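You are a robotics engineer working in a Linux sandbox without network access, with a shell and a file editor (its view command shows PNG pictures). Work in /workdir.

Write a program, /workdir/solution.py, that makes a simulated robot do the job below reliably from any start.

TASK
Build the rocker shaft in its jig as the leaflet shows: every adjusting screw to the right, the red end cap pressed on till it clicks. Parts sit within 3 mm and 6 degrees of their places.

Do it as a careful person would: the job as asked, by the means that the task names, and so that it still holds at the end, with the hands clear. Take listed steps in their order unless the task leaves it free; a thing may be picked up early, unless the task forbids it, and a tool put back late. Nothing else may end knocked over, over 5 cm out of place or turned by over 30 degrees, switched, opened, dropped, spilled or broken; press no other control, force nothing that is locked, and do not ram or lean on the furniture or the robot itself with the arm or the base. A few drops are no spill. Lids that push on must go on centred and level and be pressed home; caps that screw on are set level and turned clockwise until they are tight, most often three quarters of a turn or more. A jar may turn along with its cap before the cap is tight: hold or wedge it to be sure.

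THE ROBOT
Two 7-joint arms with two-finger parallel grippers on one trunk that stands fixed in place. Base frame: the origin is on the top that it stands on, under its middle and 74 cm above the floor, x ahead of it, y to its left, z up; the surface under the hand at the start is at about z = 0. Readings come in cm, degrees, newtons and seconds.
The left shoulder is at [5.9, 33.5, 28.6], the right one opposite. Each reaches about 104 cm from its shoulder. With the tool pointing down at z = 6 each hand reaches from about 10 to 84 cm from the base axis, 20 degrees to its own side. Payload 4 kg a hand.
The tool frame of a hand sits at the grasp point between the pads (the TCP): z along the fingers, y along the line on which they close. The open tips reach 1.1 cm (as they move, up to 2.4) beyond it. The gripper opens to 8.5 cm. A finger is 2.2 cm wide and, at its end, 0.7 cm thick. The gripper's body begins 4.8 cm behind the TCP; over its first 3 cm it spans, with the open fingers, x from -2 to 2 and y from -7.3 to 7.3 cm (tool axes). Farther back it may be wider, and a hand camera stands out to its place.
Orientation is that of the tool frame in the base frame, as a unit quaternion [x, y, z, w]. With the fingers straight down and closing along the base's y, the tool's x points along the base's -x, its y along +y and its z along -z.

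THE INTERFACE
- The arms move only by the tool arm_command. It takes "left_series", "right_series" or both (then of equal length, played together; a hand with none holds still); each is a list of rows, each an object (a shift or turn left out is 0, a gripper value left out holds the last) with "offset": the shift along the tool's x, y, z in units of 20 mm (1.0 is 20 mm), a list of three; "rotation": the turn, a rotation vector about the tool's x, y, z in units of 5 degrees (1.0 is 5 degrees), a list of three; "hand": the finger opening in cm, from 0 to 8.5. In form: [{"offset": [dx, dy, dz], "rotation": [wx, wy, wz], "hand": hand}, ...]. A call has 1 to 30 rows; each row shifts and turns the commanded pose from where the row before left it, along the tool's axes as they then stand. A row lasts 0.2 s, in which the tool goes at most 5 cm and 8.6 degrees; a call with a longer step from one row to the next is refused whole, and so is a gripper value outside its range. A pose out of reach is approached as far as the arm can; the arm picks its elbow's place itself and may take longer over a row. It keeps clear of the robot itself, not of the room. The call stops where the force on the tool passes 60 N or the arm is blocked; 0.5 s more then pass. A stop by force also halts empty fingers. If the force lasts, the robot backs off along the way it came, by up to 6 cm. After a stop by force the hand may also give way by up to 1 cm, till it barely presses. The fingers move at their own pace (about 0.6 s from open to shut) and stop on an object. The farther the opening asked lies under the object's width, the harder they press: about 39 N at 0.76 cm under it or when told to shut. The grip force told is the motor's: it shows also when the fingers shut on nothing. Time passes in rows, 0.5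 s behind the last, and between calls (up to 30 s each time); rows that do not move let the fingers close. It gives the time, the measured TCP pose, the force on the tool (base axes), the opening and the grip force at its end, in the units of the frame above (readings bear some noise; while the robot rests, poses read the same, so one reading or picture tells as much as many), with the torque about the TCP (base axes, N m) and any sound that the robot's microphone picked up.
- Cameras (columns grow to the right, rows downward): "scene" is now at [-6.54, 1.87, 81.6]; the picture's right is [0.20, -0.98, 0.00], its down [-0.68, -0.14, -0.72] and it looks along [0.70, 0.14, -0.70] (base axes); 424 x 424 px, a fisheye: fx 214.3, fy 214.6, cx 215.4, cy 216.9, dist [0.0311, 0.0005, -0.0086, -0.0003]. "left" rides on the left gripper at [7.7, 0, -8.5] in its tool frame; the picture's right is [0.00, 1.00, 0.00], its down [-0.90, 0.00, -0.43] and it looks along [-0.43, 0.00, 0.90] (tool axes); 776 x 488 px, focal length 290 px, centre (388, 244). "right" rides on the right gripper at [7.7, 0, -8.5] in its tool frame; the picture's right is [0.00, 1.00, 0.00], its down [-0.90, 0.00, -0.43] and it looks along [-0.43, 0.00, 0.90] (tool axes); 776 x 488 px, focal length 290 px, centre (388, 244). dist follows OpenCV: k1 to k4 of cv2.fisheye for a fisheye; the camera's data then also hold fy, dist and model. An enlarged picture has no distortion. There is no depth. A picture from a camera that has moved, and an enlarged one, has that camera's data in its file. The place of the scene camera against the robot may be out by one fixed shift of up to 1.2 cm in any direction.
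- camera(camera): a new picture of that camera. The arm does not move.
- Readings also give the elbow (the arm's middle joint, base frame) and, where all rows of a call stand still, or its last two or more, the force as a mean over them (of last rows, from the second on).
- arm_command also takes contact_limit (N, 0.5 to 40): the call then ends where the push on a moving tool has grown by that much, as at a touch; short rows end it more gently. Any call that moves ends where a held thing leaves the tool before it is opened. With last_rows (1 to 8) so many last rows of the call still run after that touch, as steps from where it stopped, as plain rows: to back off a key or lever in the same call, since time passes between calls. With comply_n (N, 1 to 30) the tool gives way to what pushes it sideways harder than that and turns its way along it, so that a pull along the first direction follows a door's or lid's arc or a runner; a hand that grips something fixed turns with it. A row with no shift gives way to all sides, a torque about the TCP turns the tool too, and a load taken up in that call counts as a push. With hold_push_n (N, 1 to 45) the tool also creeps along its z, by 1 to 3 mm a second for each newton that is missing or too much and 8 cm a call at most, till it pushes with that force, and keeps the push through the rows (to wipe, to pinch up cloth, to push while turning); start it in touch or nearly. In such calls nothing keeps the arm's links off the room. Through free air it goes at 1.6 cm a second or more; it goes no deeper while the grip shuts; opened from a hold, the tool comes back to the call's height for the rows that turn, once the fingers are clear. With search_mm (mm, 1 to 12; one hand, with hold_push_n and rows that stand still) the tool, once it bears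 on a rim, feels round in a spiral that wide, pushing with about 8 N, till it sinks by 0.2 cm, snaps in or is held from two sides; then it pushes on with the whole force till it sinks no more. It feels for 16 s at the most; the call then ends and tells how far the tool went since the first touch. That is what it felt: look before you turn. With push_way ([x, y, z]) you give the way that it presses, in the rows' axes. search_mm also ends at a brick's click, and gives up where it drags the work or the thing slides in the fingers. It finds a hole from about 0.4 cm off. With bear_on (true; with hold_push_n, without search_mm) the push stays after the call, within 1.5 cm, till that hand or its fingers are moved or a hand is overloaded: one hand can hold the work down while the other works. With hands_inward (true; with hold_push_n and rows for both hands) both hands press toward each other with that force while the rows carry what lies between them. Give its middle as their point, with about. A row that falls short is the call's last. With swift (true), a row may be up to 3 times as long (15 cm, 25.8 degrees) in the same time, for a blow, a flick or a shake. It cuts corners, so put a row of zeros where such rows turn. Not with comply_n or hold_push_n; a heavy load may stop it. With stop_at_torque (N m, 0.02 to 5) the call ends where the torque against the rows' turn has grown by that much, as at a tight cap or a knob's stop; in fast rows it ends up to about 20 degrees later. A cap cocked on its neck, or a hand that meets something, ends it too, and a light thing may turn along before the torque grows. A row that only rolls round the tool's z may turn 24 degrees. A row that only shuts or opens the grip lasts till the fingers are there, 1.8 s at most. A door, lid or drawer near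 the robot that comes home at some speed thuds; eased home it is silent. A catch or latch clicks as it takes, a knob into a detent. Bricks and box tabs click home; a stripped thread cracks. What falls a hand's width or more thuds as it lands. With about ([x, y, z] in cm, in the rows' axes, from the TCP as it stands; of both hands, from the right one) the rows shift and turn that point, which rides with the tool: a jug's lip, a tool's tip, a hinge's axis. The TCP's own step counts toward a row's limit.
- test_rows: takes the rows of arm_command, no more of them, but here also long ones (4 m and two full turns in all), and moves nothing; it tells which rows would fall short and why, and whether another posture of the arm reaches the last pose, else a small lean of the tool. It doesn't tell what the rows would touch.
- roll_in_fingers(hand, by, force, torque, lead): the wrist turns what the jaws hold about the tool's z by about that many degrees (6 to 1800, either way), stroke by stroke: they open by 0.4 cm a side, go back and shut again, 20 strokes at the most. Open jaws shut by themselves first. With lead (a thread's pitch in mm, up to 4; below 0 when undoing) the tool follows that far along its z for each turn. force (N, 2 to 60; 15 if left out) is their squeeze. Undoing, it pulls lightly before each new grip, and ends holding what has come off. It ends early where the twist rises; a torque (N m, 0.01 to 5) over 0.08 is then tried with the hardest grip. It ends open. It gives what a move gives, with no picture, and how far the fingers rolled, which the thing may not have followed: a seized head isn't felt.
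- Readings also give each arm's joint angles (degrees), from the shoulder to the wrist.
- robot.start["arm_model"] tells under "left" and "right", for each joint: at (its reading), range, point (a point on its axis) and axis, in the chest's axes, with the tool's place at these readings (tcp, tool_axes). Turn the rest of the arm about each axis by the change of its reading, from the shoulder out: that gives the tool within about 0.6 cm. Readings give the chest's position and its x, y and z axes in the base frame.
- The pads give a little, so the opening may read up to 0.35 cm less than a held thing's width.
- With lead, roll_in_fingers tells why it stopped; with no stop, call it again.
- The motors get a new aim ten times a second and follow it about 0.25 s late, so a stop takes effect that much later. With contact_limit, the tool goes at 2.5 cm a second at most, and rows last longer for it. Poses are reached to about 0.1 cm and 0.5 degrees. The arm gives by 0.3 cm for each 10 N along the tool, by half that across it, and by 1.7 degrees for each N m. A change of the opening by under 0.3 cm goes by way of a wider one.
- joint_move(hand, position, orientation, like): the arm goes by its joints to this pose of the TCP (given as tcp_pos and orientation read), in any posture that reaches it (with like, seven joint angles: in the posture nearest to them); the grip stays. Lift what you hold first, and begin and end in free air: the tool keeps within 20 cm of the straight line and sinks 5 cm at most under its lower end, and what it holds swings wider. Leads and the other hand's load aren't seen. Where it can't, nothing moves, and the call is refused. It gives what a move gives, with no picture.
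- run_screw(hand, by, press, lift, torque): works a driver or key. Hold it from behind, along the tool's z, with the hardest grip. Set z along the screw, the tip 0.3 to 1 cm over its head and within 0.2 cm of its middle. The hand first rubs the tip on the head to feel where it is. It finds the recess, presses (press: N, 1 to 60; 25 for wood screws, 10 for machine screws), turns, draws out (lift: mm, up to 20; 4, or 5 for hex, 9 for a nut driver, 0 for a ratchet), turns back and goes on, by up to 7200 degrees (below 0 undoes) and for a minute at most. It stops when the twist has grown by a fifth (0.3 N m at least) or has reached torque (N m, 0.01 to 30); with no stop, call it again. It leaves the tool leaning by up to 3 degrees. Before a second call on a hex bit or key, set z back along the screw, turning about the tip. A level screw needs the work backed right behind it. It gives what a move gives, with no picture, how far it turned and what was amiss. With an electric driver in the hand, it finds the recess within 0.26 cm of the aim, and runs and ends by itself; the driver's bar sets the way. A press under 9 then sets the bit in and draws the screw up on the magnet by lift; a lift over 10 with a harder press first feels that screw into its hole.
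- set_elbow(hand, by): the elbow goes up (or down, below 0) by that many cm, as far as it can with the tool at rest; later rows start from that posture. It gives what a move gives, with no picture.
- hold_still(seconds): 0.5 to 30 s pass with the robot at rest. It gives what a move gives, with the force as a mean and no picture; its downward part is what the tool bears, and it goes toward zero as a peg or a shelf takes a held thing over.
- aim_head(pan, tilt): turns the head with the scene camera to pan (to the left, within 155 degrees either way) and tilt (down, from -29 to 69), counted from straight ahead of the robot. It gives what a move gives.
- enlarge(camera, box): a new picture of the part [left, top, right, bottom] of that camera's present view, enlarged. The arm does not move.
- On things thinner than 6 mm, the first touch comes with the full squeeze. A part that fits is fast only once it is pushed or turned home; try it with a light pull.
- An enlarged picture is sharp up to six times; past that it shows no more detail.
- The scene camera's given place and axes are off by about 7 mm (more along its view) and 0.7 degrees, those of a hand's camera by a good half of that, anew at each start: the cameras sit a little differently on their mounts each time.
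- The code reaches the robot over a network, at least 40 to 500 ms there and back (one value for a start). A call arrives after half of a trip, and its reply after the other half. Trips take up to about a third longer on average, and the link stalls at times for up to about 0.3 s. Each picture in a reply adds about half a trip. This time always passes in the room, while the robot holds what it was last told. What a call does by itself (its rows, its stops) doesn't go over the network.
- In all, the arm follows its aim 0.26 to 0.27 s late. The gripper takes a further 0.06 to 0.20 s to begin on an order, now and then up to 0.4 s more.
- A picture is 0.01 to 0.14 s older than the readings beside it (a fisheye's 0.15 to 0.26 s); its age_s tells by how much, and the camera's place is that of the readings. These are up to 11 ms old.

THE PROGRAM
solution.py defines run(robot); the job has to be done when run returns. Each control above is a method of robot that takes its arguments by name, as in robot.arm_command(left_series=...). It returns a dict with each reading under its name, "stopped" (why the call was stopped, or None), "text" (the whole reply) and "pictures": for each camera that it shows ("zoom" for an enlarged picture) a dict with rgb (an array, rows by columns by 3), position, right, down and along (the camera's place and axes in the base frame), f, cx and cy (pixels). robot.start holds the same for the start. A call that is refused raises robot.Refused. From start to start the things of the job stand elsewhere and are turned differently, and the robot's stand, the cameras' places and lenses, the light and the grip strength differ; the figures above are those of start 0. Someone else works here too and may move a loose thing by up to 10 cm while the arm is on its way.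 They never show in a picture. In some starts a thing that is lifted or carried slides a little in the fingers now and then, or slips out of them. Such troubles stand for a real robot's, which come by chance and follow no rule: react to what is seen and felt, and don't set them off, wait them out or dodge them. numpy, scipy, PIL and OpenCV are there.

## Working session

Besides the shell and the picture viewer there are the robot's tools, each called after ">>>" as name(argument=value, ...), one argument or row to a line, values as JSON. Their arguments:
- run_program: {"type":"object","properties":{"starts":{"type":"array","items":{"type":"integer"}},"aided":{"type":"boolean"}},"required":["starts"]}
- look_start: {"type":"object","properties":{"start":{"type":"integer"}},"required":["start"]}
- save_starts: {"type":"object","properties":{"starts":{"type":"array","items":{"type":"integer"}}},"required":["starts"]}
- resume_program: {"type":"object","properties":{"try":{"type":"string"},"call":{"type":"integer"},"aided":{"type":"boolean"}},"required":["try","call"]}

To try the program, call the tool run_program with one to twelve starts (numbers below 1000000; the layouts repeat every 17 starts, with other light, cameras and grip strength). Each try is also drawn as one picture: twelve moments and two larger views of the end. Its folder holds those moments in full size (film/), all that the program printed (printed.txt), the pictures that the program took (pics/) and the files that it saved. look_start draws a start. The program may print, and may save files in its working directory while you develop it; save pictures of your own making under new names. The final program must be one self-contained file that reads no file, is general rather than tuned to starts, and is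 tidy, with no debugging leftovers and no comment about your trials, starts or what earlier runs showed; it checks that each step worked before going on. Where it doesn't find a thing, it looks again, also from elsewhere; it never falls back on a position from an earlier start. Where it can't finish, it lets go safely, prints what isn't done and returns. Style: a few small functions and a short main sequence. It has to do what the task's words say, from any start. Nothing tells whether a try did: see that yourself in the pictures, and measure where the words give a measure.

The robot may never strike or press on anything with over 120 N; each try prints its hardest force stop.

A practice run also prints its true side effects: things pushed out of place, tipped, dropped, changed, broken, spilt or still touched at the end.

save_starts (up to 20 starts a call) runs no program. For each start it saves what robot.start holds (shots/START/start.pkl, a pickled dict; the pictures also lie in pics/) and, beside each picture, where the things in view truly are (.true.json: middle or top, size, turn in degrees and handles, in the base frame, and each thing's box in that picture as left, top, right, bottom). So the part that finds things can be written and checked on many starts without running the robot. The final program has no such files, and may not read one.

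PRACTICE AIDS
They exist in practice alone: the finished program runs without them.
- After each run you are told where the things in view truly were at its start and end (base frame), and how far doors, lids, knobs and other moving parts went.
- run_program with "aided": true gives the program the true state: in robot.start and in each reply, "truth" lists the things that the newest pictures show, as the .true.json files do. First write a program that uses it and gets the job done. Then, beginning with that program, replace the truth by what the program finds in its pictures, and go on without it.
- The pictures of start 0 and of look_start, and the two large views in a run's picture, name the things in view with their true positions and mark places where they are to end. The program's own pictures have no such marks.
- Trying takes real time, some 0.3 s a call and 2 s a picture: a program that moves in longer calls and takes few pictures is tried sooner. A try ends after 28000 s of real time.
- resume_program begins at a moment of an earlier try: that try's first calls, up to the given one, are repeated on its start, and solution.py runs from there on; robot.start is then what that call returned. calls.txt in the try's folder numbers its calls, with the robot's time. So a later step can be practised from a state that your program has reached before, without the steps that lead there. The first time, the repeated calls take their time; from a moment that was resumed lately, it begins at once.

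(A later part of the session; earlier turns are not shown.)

View /workdir/view/a.png

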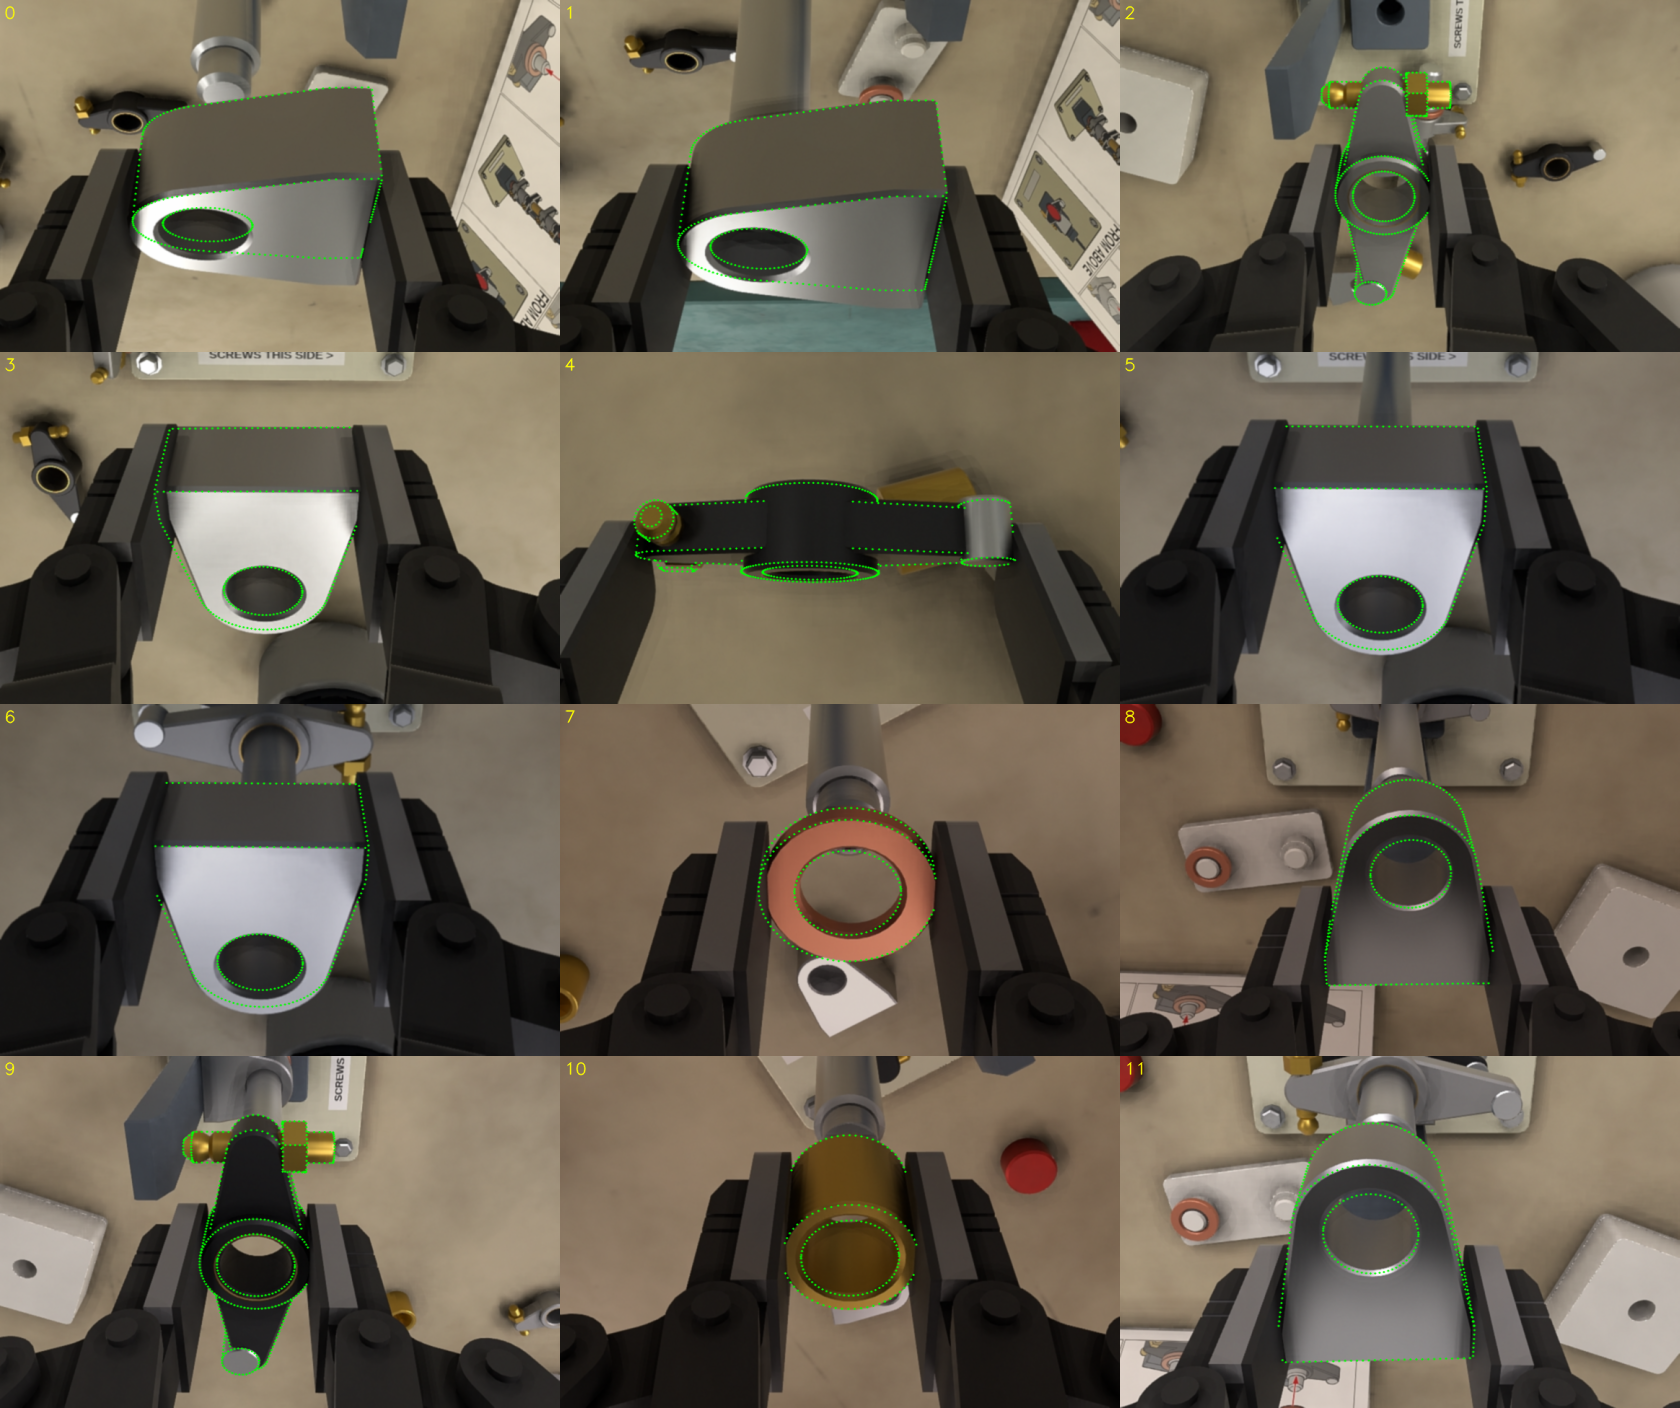

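```bash
cd /workdir && wc -l src/*.py && cat src/a_shapes.py src/b_see.py
```

```text
  218 src/a_shapes.py
  116 src/b_see.py
  184 src/c_find.py
  205 src/d_arm.py
  203 src/e_plan.py
  155 src/f_cell.py
  260 src/g_job.py
 1341 total
"""Builds the rocker shaft in its jig. Lengths are in cm, angles in degrees, poses are 4 x 4 matrices."""
from dataclasses import dataclass, replace
from functools import cache, cached_property
from itertools import product

import cv2
import numpy as np
from numpy.linalg import inv, norm
from scipy.spatial import ConvexHull
from scipy.spatial.transform import Rotation


# ---------------------------------------------------------------- poses and solids

def shift(x=0.0, y=0.0, z=0.0):
    pose = np.eye(4)
    pose[:3, 3] = x, y, z
    return pose


def twist(step):
    """The pose for three shifts and a rotation vector."""
    pose = shift(*step[:3])
    pose[:3, :3] = cv2.Rodrigues(np.radians(np.array(step[3:], float)))[0]
    return pose


def turn(x=0.0, y=0.0, z=0.0):
    return twist([0, 0, 0, x, y, z])


def apply(pose, points):
    return np.asarray(points) @ pose[..., :3, :3].swapaxes(-1, -2) + (pose[:3, 3] if pose.ndim == 2 else pose[:, None, :3, 3])


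def unit(vector):
    return vector / np.maximum(norm(vector, axis=-1, keepdims=True), 1e-9)


def spin(pose):
    """The rotation vector of a pose, or of each of many."""
    return Rotation.from_matrix(pose[..., :3, :3]).as_rotvec(degrees=True)


def between(a, b, share):
    """The pose that far along the straight way from a to b."""
    pose = a + (b - a) * share
    pose[..., :3, :3] = a[..., :3, :3] @ Rotation.from_rotvec(spin(inv(a) @ b) * share, degrees=True).as_matrix()
    return pose


def apart(a, b):
    """The distance and the angle between two poses."""
    return norm(a[..., :3, 3] - b[..., :3, 3], axis=-1), norm(spin(inv(a) @ b), axis=-1)


def wrapped(degrees):
    return (degrees + 180) % 360 - 180


def heading(vector):
    return np.degrees(np.arctan2(vector[1], vector[0]))


def lean(pose):
    """The angle between the z axis of a pose and straight up."""
    return np.degrees(np.arccos(np.clip(pose[..., 2, 2], -1, 1)))


def box(xs, ys, zs):
    return np.array(list(product(xs, ys, zs)), float)


def drum(radius, zs, x=0.0, y=0.0, sides=32):
    around = np.arange(sides) * 2 * np.pi / sides
    return np.array([(x + radius * np.cos(a), y + radius * np.sin(a), z) for z in zs for a in around])


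def slab(width, depth, zs, corner):
    """A plate with rounded corners."""
    return np.vstack([drum(corner, zs, x * (width / 2 - corner), y * (depth / 2 - corner), 16)
                      for x in (-1, 1) for y in (-1, 1)])


def rod(a, b, radius):
    a, b = np.asarray(a, float), np.asarray(b, float)
    ring = Rotation.align_vectors([b - a], [[0, 0, 1]])[0].apply(drum(radius, [0], sides=12))
    return np.vstack([a + ring, b + ring])


class Solid:
    """A union of convex pieces, each given as its colour and its corners. The robot gives it a berth that wide."""

    def __init__(self, *pieces, step=0.12, berth=0.0):
        self.colours = [colour for colour, _ in pieces]
        self.hulls = [ConvexHull(corners) for _, corners in pieces]
        self.corners = [hull.points[hull.vertices] for hull in self.hulls]
        self.planes = [np.unique(hull.equations.round(5), axis=0) for hull in self.hulls]
        self.points = np.vstack(self.corners)
        self.low, self.high = self.points.min(0), self.points.max(0)
        self.bounds = np.c_[np.vstack([np.eye(3), -np.eye(3)]), np.r_[-self.high, self.low]]
        self.step, self.berth = step, berth

    @cached_property
    def edges(self):
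        """Points along the edges, each with its direction, its two faces' normals and the length it stands for."""
        rows = []
        for index, hull in enumerate(self.hulls):
            others = [planes for i, planes in enumerate(self.planes) if i != index]
            for i, k in product(range(len(hull.simplices)), range(3)):
                j = hull.neighbors[i, k]
                normals = hull.equations[[i, j], :3]
                if j > i and normals[0] @ normals[1] < 0.99999:
                    a, b = hull.points[np.delete(hull.simplices[i], k)]
                    count = int(np.ceil(norm(b - a) / self.step))
                    for point in a + (b - a) * (np.arange(count)[:, None] + 0.5) / count:
                        if all((planes[:, :3] @ point + planes[:, 3]).max() > -1e-3 for planes in others):
                            rows.append([*point, *unit(b - a), *normals.ravel(), norm(b - a) / count])
        return np.array(rows)

    def hides(self, eye, points):
        """Which points lie behind this solid, seen from the eye."""
        def behind(planes, points):
            near = points @ planes[:, :3].T + planes[:, 3] + 0.004
            rate = planes[:, :3] @ eye + planes[:, 3] + 0.004 - near
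            cross = -near / np.where(np.abs(rate) < 1e-9, 1e-9, rate)
            return np.where(rate < 0, cross, 0).max(1, initial=0) < np.where(rate >= 0, cross, 1).min(1, initial=1)

        hidden = behind(self.bounds, points)
        if hidden.any():
            hidden[hidden] = np.any([behind(planes, points[hidden]) for planes in self.planes], axis=0)
        return hidden

    def distance(self, points, reach):
        """How far the points are from this solid and its berth at least. Beyond reach the figure is rough."""
        gap = np.maximum(self.low - points, points - self.high).max(-1)
        near = gap < reach + self.berth
        if near.any():
            close = points[near]
            gap[near] = np.maximum(gap[near], np.min([(close @ p[:, :3].T + p[:, 3]).max(1) for p in self.planes], axis=0))
        return gap - self.berth


# ---------------------------------------------------------------- the things of the job
# A part's origin is the middle of its bore, with z along it; x and y lie as in the jig when it is built in.
# The jig's origin is under its socket; x points to the screws' side and y to the guide bar.

def bore(*zs, radius=0.83):
    return [("any", drum(radius, (z - 0.002, z + 0.002))) for z in zs]


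def tube(colour, radius, half):
    return Solid((colour, drum(radius, (-half, half))), *bore(-half, half))


def rocker(colour, reach, hole):
    arm, along_y = (-0.42, 0.42), turn(x=-90)
    return Solid((colour, drum(1.3, (-0.7, 0.7))),
                 (colour, np.vstack([drum(1.2, arm), drum(0.6, arm, 2.7)])),
                 (colour, np.vstack([drum(1.2, arm), drum(0.45, arm, -reach, 0.2)])),
                 ("steel", drum(0.49, (-0.53, 0.53), -reach, 0.46)),
                 ("brass", apply(along_y, np.vstack([drum(0.34, (-1.7, 1.35), 2.7, sides=16), drum(0.18, (1.55,), 2.7, sides=16)]))),
                 ("brass", apply(along_y, drum(0.62, (-1.1, -0.6), 2.7, sides=6))),
                 *bore(-0.7, 0.7, radius=hole))


@dataclass(eq=False)
class Kind:
    name: str
    solid: Solid
    rests: tuple = (np.eye(4),)  # the poses in which it can lie, the upright one first
    height: float = 0.0
    grips: tuple = ()  # each is a point, the direction in which the fingers close, the width there and a cost
    round: bool = False
    reversible: bool = False
    patch: tuple = ()  # the colour and the size in pixels of the patch that gives it away, if not its first piece

    @property
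    def length(self):
        return (self.solid.high - self.solid.low).max()


def radial(width, *zs):
    return [((0, 0, z), turn(z=yaw)[:3, 0], width, 0) for z in zs for yaw in range(0, 180, 15)]


def rocker_kind(name, colour, reach, hole):
    rests = [shift(z=0.8), shift(z=0.8) @ turn(x=180), shift(z=1.3) @ turn(x=90), shift(z=1.3) @ turn(x=-90)]
    grips = [((0, 0, 0), (0, 1, 0), 2.55, 0), ((1.4 - reach / 2, 0.1, 0), (1, 0, 0), reach + 3.8, 4)]
    return Kind(name, rocker(colour, reach, hole), rests, 1.6, grips)


SHAFT = Kind("shaft", Solid(("steel", drum(0.8, (-8.5, 7.58))), ("steel", drum(1.19, (-6.1, -5.78))),
                            ("steel", drum(0.6, (7.4, 8.47))), step=0.25),
             [shift(z=9.1), shift(z=1.1) @ turn(x=-91.7)], 17.2, radial(1.6, 4.8), round=True)
WASHER = Kind("washer", tube("copper", 1.39, 0.16), [shift(z=1.8), shift(z=0.2)], 0.4, radial(2.78, 0), round=True, reversible=True)
SPACER = Kind("spacer", tube("brass", 1.15, 1.04), [shift(z=1.1), shift(z=1.15) @ turn(x=90)], 2.2, radial(2.28, 0),
              round=True, reversible=True)
CAP = Kind("end cap", Solid(("red", drum(1.3, (-0.6, 0.6))), *bore(-0.6, radius=0.68)),
           [shift(z=0.7), shift(z=0.7) @ turn(x=180), shift(z=1.3) @ turn(x=90)], 1.4, radial(2.56, 0), round=True)
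INLET = rocker_kind("inlet rocker", "steel", 3.8, 0.83)
EXHAUST = rocker_kind("exhaust rocker", "black", 3.3, 0.9)
PEDESTAL = Kind("pedestal", Solid(("steel", np.vstack([drum(1.38, (-0.88, 0.88)), box((-1.9, 1.9), (2.2, 3.0), (-0.88, 0.88))])),
                                  *bore(-0.88, 0.88)),
                [shift(z=1.0), shift(z=3.0) @ turn(x=-90), shift(z=1.4) @ turn(y=90) @ turn(z=12.5)], 2.0,
                [((0, 2.3, 0), (1, 0, 0), 3.8, 0), ((0, 0.8, 0), (0, 1, 0), 4.4, 1)], reversible=True)
ORDER = [SHAFT, WASHER, INLET, PEDESTAL, EXHAUST, SPACER, INLET, PEDESTAL, EXHAUST, WASHER, CAP]

JIG = Kind("jig", Solid(("plate", slab(15.6, 12.4, (0, 0.98), 0.6)), ("blue", slab(4.8, 4.8, (0.98, 3.94), 0.4)),
                        ("blue", np.vstack([box((-1.48, 1.48), (3.07, 4.3), (0.98, 15.5)), box((-1.48, 1.48), (3.57, 4.3), (16.2,))])),
                        ("white", box((-4, 4), (-5.2, -4.0), (0.98, 0.99))), *bore(3.94), step=0.25), patch=("blue", 8))
SHAFT_HOLDER = Kind("shaft holder", Solid(("white", slab(8.4, 8.4, (0, 3.0), 0.5)), step=0.3), patch=("white", 14))
WASHER_HOLDER = Kind("washer holder", Solid(("steel", slab(9.2, 4.8, (0, 0.76), 0.4)),
                                            *[("any", drum(1.1, (0.76, 1.6), x)) for x in (-2.8, 2.8)], step=0.3), patch=("copper", 4))
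LEAFLET = Kind("leaflet", Solid(("white", np.vstack([box((-21, 21), (-9.6, 9.6), (0,)), box((-21, 21), (0,), (26.5,))])), berth=1.2))
WALL = Kind("wall", Solid(("white", box((-200, 200), (0, 100), (0, 200))), berth=2))
MAST = Solid(("black", drum(5.2, (0, 4.2), sides=12)), ("black", box((-9.5, 7.2), (-2.6, 2.6), (3, 10.4))),
             ("black", drum(2.5, (9, 14.5), -7, sides=12)), ("black", rod((0, 0, 8), (-17.6, 0, 75), 2.5)), berth=0.6)


# ---------------------------------------------------------------- pictures

@dataclass
class View:
    """A pinhole picture and the pose of its camera."""
    rgb: np.ndarray
    pose: np.ndarray
    focal: float
    centre: tuple
    robot: tuple = ()

    @classmethod
    def of(cls, picture, robot=()):
        pose = shift(*picture["position"])
        pose[:3, :3] = Rotation.from_matrix(np.array([picture[k] for k in ("right", "down", "along")]).T).as_matrix()
        rgb = cv2.GaussianBlur(picture["rgb"].astype(np.float32), (0, 0), 0.8)
        return cls(rgb, pose, picture["f"], (picture["cx"], picture["cy"]), robot)

    def on(self, mount):
        return replace(self, pose=self.pose @ mount)

    def project(self, points):
        seen = apply(inv(self.pose), points)
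        return seen[..., :2] / np.maximum(seen[..., 2:], 1e-3) * self.focal + self.centre

    def inside(self, pixels, border=2):
        return ((pixels > border) & (pixels < np.array(self.rgb.shape[1::-1]) - 1 - border)).all(-1)

    def hidden(self, points, screens=()):
        """Which points lie behind one of the screens, or behind the robot as it stood for this picture."""
        hidden = np.zeros(len(points), bool)
        for solid, pose in [*screens, *self.robot]:
            hidden |= solid.hides(apply(inv(pose), self.pose[:3, 3]), apply(inv(pose), points))
        return hidden


def outline(view, solid, pose, screens):
    """The edge points of a solid that show in the view: place in the solid, weight, pixel, normal, pixels per cm."""
    edges = solid.edges
    eye = apply(inv(pose), view.pose[:3, 3])
    facing = np.einsum("nfk,nk->nf", edges[:, 6:12].reshape(-1, 2, 3), eye - edges[:, :3]) > 0
    sharp = np.einsum("nk,nk->n", edges[:, 6:9], edges[:, 9:12]) < 0.8
    edges = edges[(facing[:, 0] != facing[:, 1]) | (facing.all(1) & sharp)]
    points = apply(pose, edges[:, :3])
    shown = view.inside(view.project(points)) & ~view.hidden(points, [(solid, pose), *screens])
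    edges, points = edges[shown], points[shown]
    pixels = view.project(points)
    along = (view.project(apply(pose, edges[:, :3] + 0.01 * edges[:, 3:6])) - pixels) / 0.01
    scale = view.focal / apply(inv(view.pose), points)[:, 2]
    return edges[:, :3], edges[:, 12] * norm(along, axis=1) / scale, pixels, unit(along)[:, ::-1] * [1, -1], scale


def edge_offsets(view, pixels, normals, spread):
    """Across each edge point: the offset in pixels of the likeliest step in the picture, and how clear it is."""
    steps = np.linspace(-2.5, 2.5, 41)
    spread = np.maximum(spread, 1.2)[:, None]
    along = normals[:, None, ::-1] * [1, -1]
    where = (pixels[:, None] + (steps * spread)[..., None] * normals[:, None]).astype(np.float32)
    half = np.maximum(1.0, spread / 8)[..., None] * normals[:, None]

    def colour(offset):
        return sum(cv2.remap(view.rgb, (where + offset + k * along).astype(np.float32), None, cv2.INTER_LINEAR,
                             borderMode=cv2.BORDER_REPLICATE) for k in (-1.5, 0, 1.5)) / 3

    ahead, behind = colour(half), colour(-half)
    step = norm(ahead - behind, axis=-1)
    contrast = step / ((ahead + behind).mean(-1) / 2 + 25)
    peak = (step >= np.roll(step, 1, 1)) & (step >= np.roll(step, -1, 1))
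    merit = peak * contrast / (contrast + 0.12) * np.exp(-steps ** 2 / 2)
    best = merit[:, 1:-1].argmax(1) + 1
    row = np.arange(len(best))
    before, at, after = (step[row, best + k] for k in (-1, 0, 1))
    fine = np.clip((after - before) / (2 * np.maximum(2 * at - before - after, 1e-6)), -0.5, 0.5)
    return (steps[best] + fine * (steps[1] - steps[0])) * spread[:, 0], merit[row, best]


def agreement(views, solid, pose, screens=(), spread=0.04):
    """How well the solid's edges show in the views, from 0 to 1, and the length of edge by which that is judged."""
    met = total = 0.0
    for view in views:
        _, length, pixels, normals, scale = outline(view, solid, pose, screens)
        if len(pixels):
            met += edge_offsets(view, pixels, normals, spread * scale)[1] @ length
            total += length.sum()
    return met / max(total, 1e-6), total / len(views)


def fit(views, solid, pose, freedom, screens=(), pivot=np.eye(4), camera_freedom=(0,) * 6):
    """Moves the solid, and if allowed the camera on its mount, till its edges lie on those in the views.

    A freedom gives the likely size of each of the three shifts and three turns, in the axes of the pivot.
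    Returns the pose and the camera's correction."""
    sizes = np.array([*freedom, *camera_freedom], float)
    free = np.eye(12)[sizes > 0] * sizes
    guess = np.zeros(len(free))

    def placed(values):
        step = values @ free
        return pose @ pivot @ twist(step[:6]) @ inv(pivot), twist(step[6:])

    for spread in np.repeat((0.25, 0.15, 0.1, 0.06, 0.04, 0.03), 2):
        slopes, misses = [np.eye(len(free))], [-guess]
        place, mount = placed(guess)
        nudged = [placed(guess + 1e-3 * axis) for axis in np.eye(len(free))]
        for view in views:
            points, length, pixels, normals, scale = outline(view.on(mount), solid, place, screens)
            if len(points) > 10:
                offset, merit = edge_offsets(view, pixels, normals, spread * scale)
                weight = np.sqrt(merit * length / 0.3) / (spread * scale + 0.5)
                moved = [((view.on(m).project(apply(p, points)) - pixels) * normals).sum(1) / 1e-3 for p, m in nudged]
                slopes.append(np.transpose(moved) * weight[:, None])
                misses.append(offset * weight)
        guess = guess + np.linalg.lstsq(np.vstack(slopes), np.concatenate(misses), rcond=None)[0]
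    return placed(guess)
```

```bash
cd /workdir && cat src/g_job.py
```

```text
# ---------------------------------------------------------------- the steps for one part

SHAFT_TOP = 18.7
FEELING = [(0, 0)] * 2 + [radius * turn(z=angle)[:2, 0] for radius in (0.15, 0.3) for angle in (0, 180, 60, 240, 120, 300)]


def seat(jig, index):
    """The pose in which the part with this number in the order belongs."""
    if index == 0:
        return jig @ shift(z=10.1)
    kind, below = ORDER[index], sum(kind.height for kind in ORDER[1:index])
    return jig @ shift(z=4.3 + below + kind.height / 2 + (0.1 if kind is CAP else 0))


def jig_goals(cell, arm, kind):
    pose = seat(arm.jig, len(cell.built))
    bottom = lowest(kind.solid, pose)
    entry, least = (3.7, 0.0) if kind is SHAFT else (SHAFT_TOP + 1.3 - bottom, max(0.0, 16.4 - bottom) + 0.3 * (kind is WASHER))
    yaws = range(0, 360, 30) if kind.round else [0]
    flips = [0, 180] if kind.reversible else [0]
    return [Goal(pose @ turn(z=yaw) @ turn(y=flip), entry, least, shun=arm.jig[:3, 1] * (kind is SHAFT)) for yaw in yaws for flip in flips]


def bench_goals(cell, thing):
    """Free places on the bench where the thing would lie nearer to upright, or upright and handier."""
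    kind = thing.kind
    rests = [rest for rest in kind.rests[kind is WASHER:] if lean(rest) < max(10, lean(thing.pose) - 45)]
    rests += [rest @ turn(y=180) for rest in rests if kind.reversible]
    spots = np.array([shift(*apply(cell.jig, [x, y, 0])) for x in range(-28, 29, 4) for y in range(-16, 13, 4)])
    room = clearance(spots, np.array([[0, 0, 0.5]]), cell.obstacles(cell.arms[0], thing) + [cell.arms[0].chain.column], 12)
    costs = (12 - room) / 4 + norm(spots[:, :2, 3] - cell.jig[:2, 3], axis=1) / 20 + norm(spots[:, :2, 3] - thing.place[:2], axis=1) / 50
    costs[(room < 6) | (spots[:, 0, 3] < 18)] = np.inf
    return [Goal(shift(z=0.1) @ spots[i] @ turn(z=yaw) @ rest, 4.0, 0.2, costs[i] + lean(rest) / 60, final=False)
            for i in np.argsort(costs)[:8:2] if costs[i] < np.inf and kind is not SHAFT
            for yaw in range(0, 360, 45) for rest in rests]


def choose_job(cell, thing, earlier=None):
    """The best job that builds the thing in, else one that lays it down better. After an earlier one, only jobs like it."""
    arms = [earlier.arm] if earlier else sorted(cell.arms, key=lambda arm: norm(arm.pose[:3, 3] - thing.place))
    for final in [earlier.goal.final] if earlier else [True, False]:
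        jobs = []
        for arm in arms:
            choices = [replace(grasp, cost=grasp.cost + sum(3 for failed, tool in cell.failures if failed is arm and alike(tool, grasp.tool)))
                       for grasp in grasps(thing) if not earlier or alike(earlier.grasp.tool, grasp.tool)]
            goals = jig_goals(cell, arm, thing.kind) if final else bench_goals(cell, thing)
            job = plan_job(arm, choices, goals, cell.obstacles(arm, thing), from_here=bool(earlier))
            jobs += [job] if job else []
            if job and job.cost < 2:
                break
        if jobs:
            return min(jobs, key=lambda job: job.cost)


def alike(a, b):
    distance, angle = apart(a, b)
    return distance < 4 and angle < 18


def examine(cell, arm, thing):
    """Takes a close look at a thing: the view, and the thing as it lies."""
    kind, screens = thing.kind, cell.bodies(thing)
    view = arm.look(thing.points, 7)
    plan = Plan([view], thing.place[:2] - 18, thing.place[:2] + 18)
    if kind is SHAFT and lean(thing.pose) < 10:
        holder = Thing.fitted(SHAFT_HOLDER, plan.match(*cell.fixtures[SHAFT_HOLDER.name].body, 3)[1], [view], [thing.body])
        cell.fixtures[SHAFT_HOLDER.name] = holder
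        found = [Thing.fitted(SHAFT, holder.pose @ SHAFT.rests[0], [view], cell.bodies(thing))]
    else:
        found = plan.find(kind, screens, spots=[plan.pixel(thing.middle)])
    best = surest(found)
    if best and best.clarity < 0.5:
        rise = view.pose[:3, 3] - best.place
        askew = [Thing.fitted(kind, shift(*rise / rise[2] * height) @ other.pose, [view], screens, (0.4, 0.4, 0.4, 12, 12, 12))
                 for other in found for height in (0, 1, 3)]
        best = surest([best] + [replace(other, evidence=0.75 * other.evidence) for other in askew])
    if not best or best.clarity < 0.38:
        raise Setback(f"the {kind.name} is no longer where it was seen")
    cell.update(thing, best)
    return view, best


def approach(cell, thing):
    """Brings a hand over the thing, with a job that fits what the hand sees from there and that the arm can do."""
    for _ in range(4):
        job = choose_job(cell, thing)
        if not job:
            raise Setback(f"the {thing.kind.name} lies out of reach")
        cell.failures.append((job.arm, job.grasp.tool))
        job.arm.grip(job.grasp.opening)
        cell.send(job.arm, job.posture)
        view, thing = examine(cell, job.arm, thing)
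        cell.failures.pop()
        job = choose_job(cell, thing, job)
        if job:
            if job.arm.can_follow([job.grasp.tool @ LOOK_BACK, job.grasp.tool, *job.way]):
                return job, view
            cell.failures.append((job.arm, job.grasp.tool))
    raise Setback(f"no arm gets at the {thing.kind.name}")


def take(cell, job, view):
    """Looks once more from close by, closes the fingers on the thing and checks the grip."""
    arm, grasp, thing = job.arm, job.grasp, job.grasp.thing
    if abs(arm.width - grasp.opening) > 0.3:
        arm.grip(grasp.opening)
    arm.go(grasp.tool @ LOOK_BACK, grasp.tool @ shift(z=-3.5), pace=2.5)
    close = arm.look(thing.points, 2)
    seen = Thing.fitted(thing.kind, thing.pose, [view, close], cell.bodies(thing))
    if Thing.judged(thing.kind, seen.pose, [close], cell.bodies(thing)).clarity < 0.33:
        raise Setback(f"the {thing.kind.name} has moved")
    tool = shift(*seen.place - thing.place) @ grasp.tool
    arm.settle(tool @ shift(z=-2.6), within=0.1)
    arm.move(arm.shifted(*(tool - arm.pose)[:3, 3]), pace=0.4, contact_limit=6)
    if apart(arm.pose, tool)[0] > 0.35:
        cell.failures.append((arm, tool))
        raise Setback(f"the fingers met something at the {thing.kind.name}")
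    arm.grip(0)
    if abs(arm.width - grasp.width) > 0.5:
        cell.failures.append((arm, tool))
        raise Setback(f"the fingers didn't get hold of the {thing.kind.name}")
    cell.update(thing)


def check_held(arm, grasp):
    if arm.width < grasp.width - 0.7:
        raise Setback(f"the {grasp.thing.kind.name} slipped out")


def measure_hold(cell, arm, grasp, expected):
    """The part's pose in the tool's frame, as the cameras show it. It may have slid down or tipped between the pads."""
    check_held(arm, grasp)
    thing = Thing(grasp.thing.kind, arm.pose @ expected)
    kind, screens = thing.kind, cell.bodies()
    views = [arm.look(thing.points, 1.5), cell.jig_view(thing.place[2])] if kind is SHAFT else [arm.look(thing.points, 1.5)]
    pads = arm.pose @ shift(z=tip_reach(grasp.width) - 0.7)

    def fitted(pose):
        return Thing.fitted(kind, pose, views, screens, (0.3, 0.05, 0.3, 1.5, 8, 0 if kind.round else 4), inv(pose) @ pads)

    best = fitted(thing.pose)
    if best.clarity < 0.5:
        tilts = np.linspace(-30, 30, 2 * int(kind.length + 2) + 1)
        poses = [shift(z=-drop) @ pads @ turn(y=tilt) @ inv(pads) @ thing.pose
                 for drop in np.arange(-0.4, min(kind.height / 2 + 0.5, 3.5), 0.4) for tilt in tilts]
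        poses.sort(key=lambda pose: -agreement(views, kind.solid, pose, screens, 0.12)[0])
        best = max([best, *map(fitted, poses[:4])], key=lambda found: found.clarity)
    return inv(arm.pose) @ best.pose if best.clarity > 0.35 else expected


def lower(cell, job):
    """Leads the held part down to its goal as far as the hand has room, feeling around if it meets a rim; says if it got there."""
    arm, grasp, goal = job.arm, job.grasp, job.goal
    kind, hold = grasp.thing.kind, grasp.hold
    for aside in FEELING:
        hold = measure_hold(cell, arm, grasp, hold)
        home = shift(*aside) @ goal.pose @ inv(hold)
        heights = np.arange(0, goal.entry, 0.1)
        room = clearance(np.array([shift(z=height) @ home for height in heights]), skin(gripper(round(grasp.width + 0.5, 1))),
                         [*cell.obstacles(arm), BENCH])
        stop = heights[room < 0.1].max(initial=-0.2) + 0.1
        if stop > goal.least + 0.6 or lean(home) < 120:
            return False
        foot = apply(hold @ inv(goal.pose), [*goal.pose[:2, 3], lowest(kind.solid, goal.pose)])
        arm.settle(shift(z=goal.entry - 0.9) @ home, foot)
        touched = arm.move(arm.shifted(z=-1), pace=0.12, contact_limit=5 if kind is SHAFT else 9)["stopped"]
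        if kind is CAP and goal.final:
            if arm.pose[2, 3] - home[2, 3] < 0.65 and press(arm, 1.2):
                return True
        elif not touched:
            arm.move(arm.shifted(z=home[2, 3] + stop - arm.pose[2, 3]), pace=0.4, contact_limit=12)
        check_held(arm, grasp)
        if kind is not CAP and arm.pose[2, 3] - home[2, 3] < max(stop, goal.least) + 0.3 or not goal.final:
            return True
        arm.go(arm.shifted(z=home[2, 3] + goal.entry - arm.pose[2, 3]), pace=0.7)
    return False


def press(arm, depth):
    """Presses straight down; says whether a click was heard."""
    return "snap" in arm.move(arm.shifted(z=-depth), pace=0.15, contact_limit=30)["text"]


def let_go(arm, height):
    """Opens the fingers a little, lets the part settle and draws the hand straight up to this height."""
    arm.command([{"hand": float(min(8.5, arm.width + 0.55))}, {}, {}, {}])
    arm.move(arm.shifted(z=max(1, height - arm.pose[2, 3])), pace=2.5)


def carry(cell, job):
    """Brings the held part to its goal and lets it go there; if it won't go in, puts it back where it lay."""
    arm = job.arm
    arm.go(arm.shifted(z=3), pace=1)
    arm.go(*job.way, pace=3)
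    if lower(cell, job):
        let_go(arm, job.way[-1][2, 3] + 4)
    else:
        arm.go(*job.way[::-1], pace=3)
        arm.move(job.grasp.tool, pace=0.5, contact_limit=6)
        cell.failures.append((arm, job.grasp.tool))
        raise Setback(f"the {job.grasp.thing.kind.name} wouldn't go on")


def on_shaft(cell, index, views):
    """The part with this number where it fits these views of the jig best, at its seat or above it."""
    kind, pose = ORDER[index], seat(cell.jig, index)
    screens = [cell.fixtures["jig"].body] + [thing.body for thing in cell.built[:index]]
    poses = [shift(z=height) @ pose for height in np.arange(0, 2 if kind is SHAFT else SHAFT_TOP + 0.3 - lowest(kind.solid, pose), 0.15)]
    poses += [pose @ turn(z=yaw) for yaw in range(0, 360, 5) if kind in (INLET, EXHAUST)]
    best = surest(Thing.judged(kind, other, views, screens) for other in poses)
    return Thing.fitted(kind, best.pose, views, screens, (0.04, 0.04, 0.15, 0.5, 0.5, 0 if kind.round else 4))


def recover(cell):
    """Frees the hands after a setback and looks over the bench again."""
    for arm in cell.arms:
        if np.abs(arm.joints - arm.parking).max() > 3:
            let_go(arm, 26)
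    cell.park()
    cell.survey()


def build_in(cell, index):
    kind, trouble = ORDER[index], None
    for _ in range(8):
        try:
            if trouble:
                recover(cell)
                if on_shaft(cell, index, [cell.jig_view()]).clarity > 0.45:
                    break
            trouble = None
            things = [thing for thing in cell.loose if thing.kind is kind] or cell.search(kind)
            job, view = approach(cell, min(things, key=lambda thing: norm(thing.place - cell.jig[:3, 3])))
            take(cell, job, view)
            carry(cell, job)
            if job.goal.final:
                place = seat(cell.jig, index)[:3, 3]
                on_shaft(cell, index, [cell.jig_view(), job.arm.look([place, apply(cell.jig, [0, 0, SHAFT_TOP])], 5)])
                break
            cell.update(None, Thing(kind, job.goal.pose))
        except Setback as setback:
            trouble = setback
            print(f"{kind.name}: {setback}; trying again")
    else:
        raise Setback(trouble)
    cell.built.append(Thing(kind, seat(cell.jig, index)))


def run(robot):
    cell = Cell(robot)
    try:
        cell.get_ready()
        for index in range(len(ORDER)):
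            build_in(cell, index)
        print("The rocker shaft is built.")
    except Setback as setback:
        print(f"Not done: {setback}.")
    cell.park()
```

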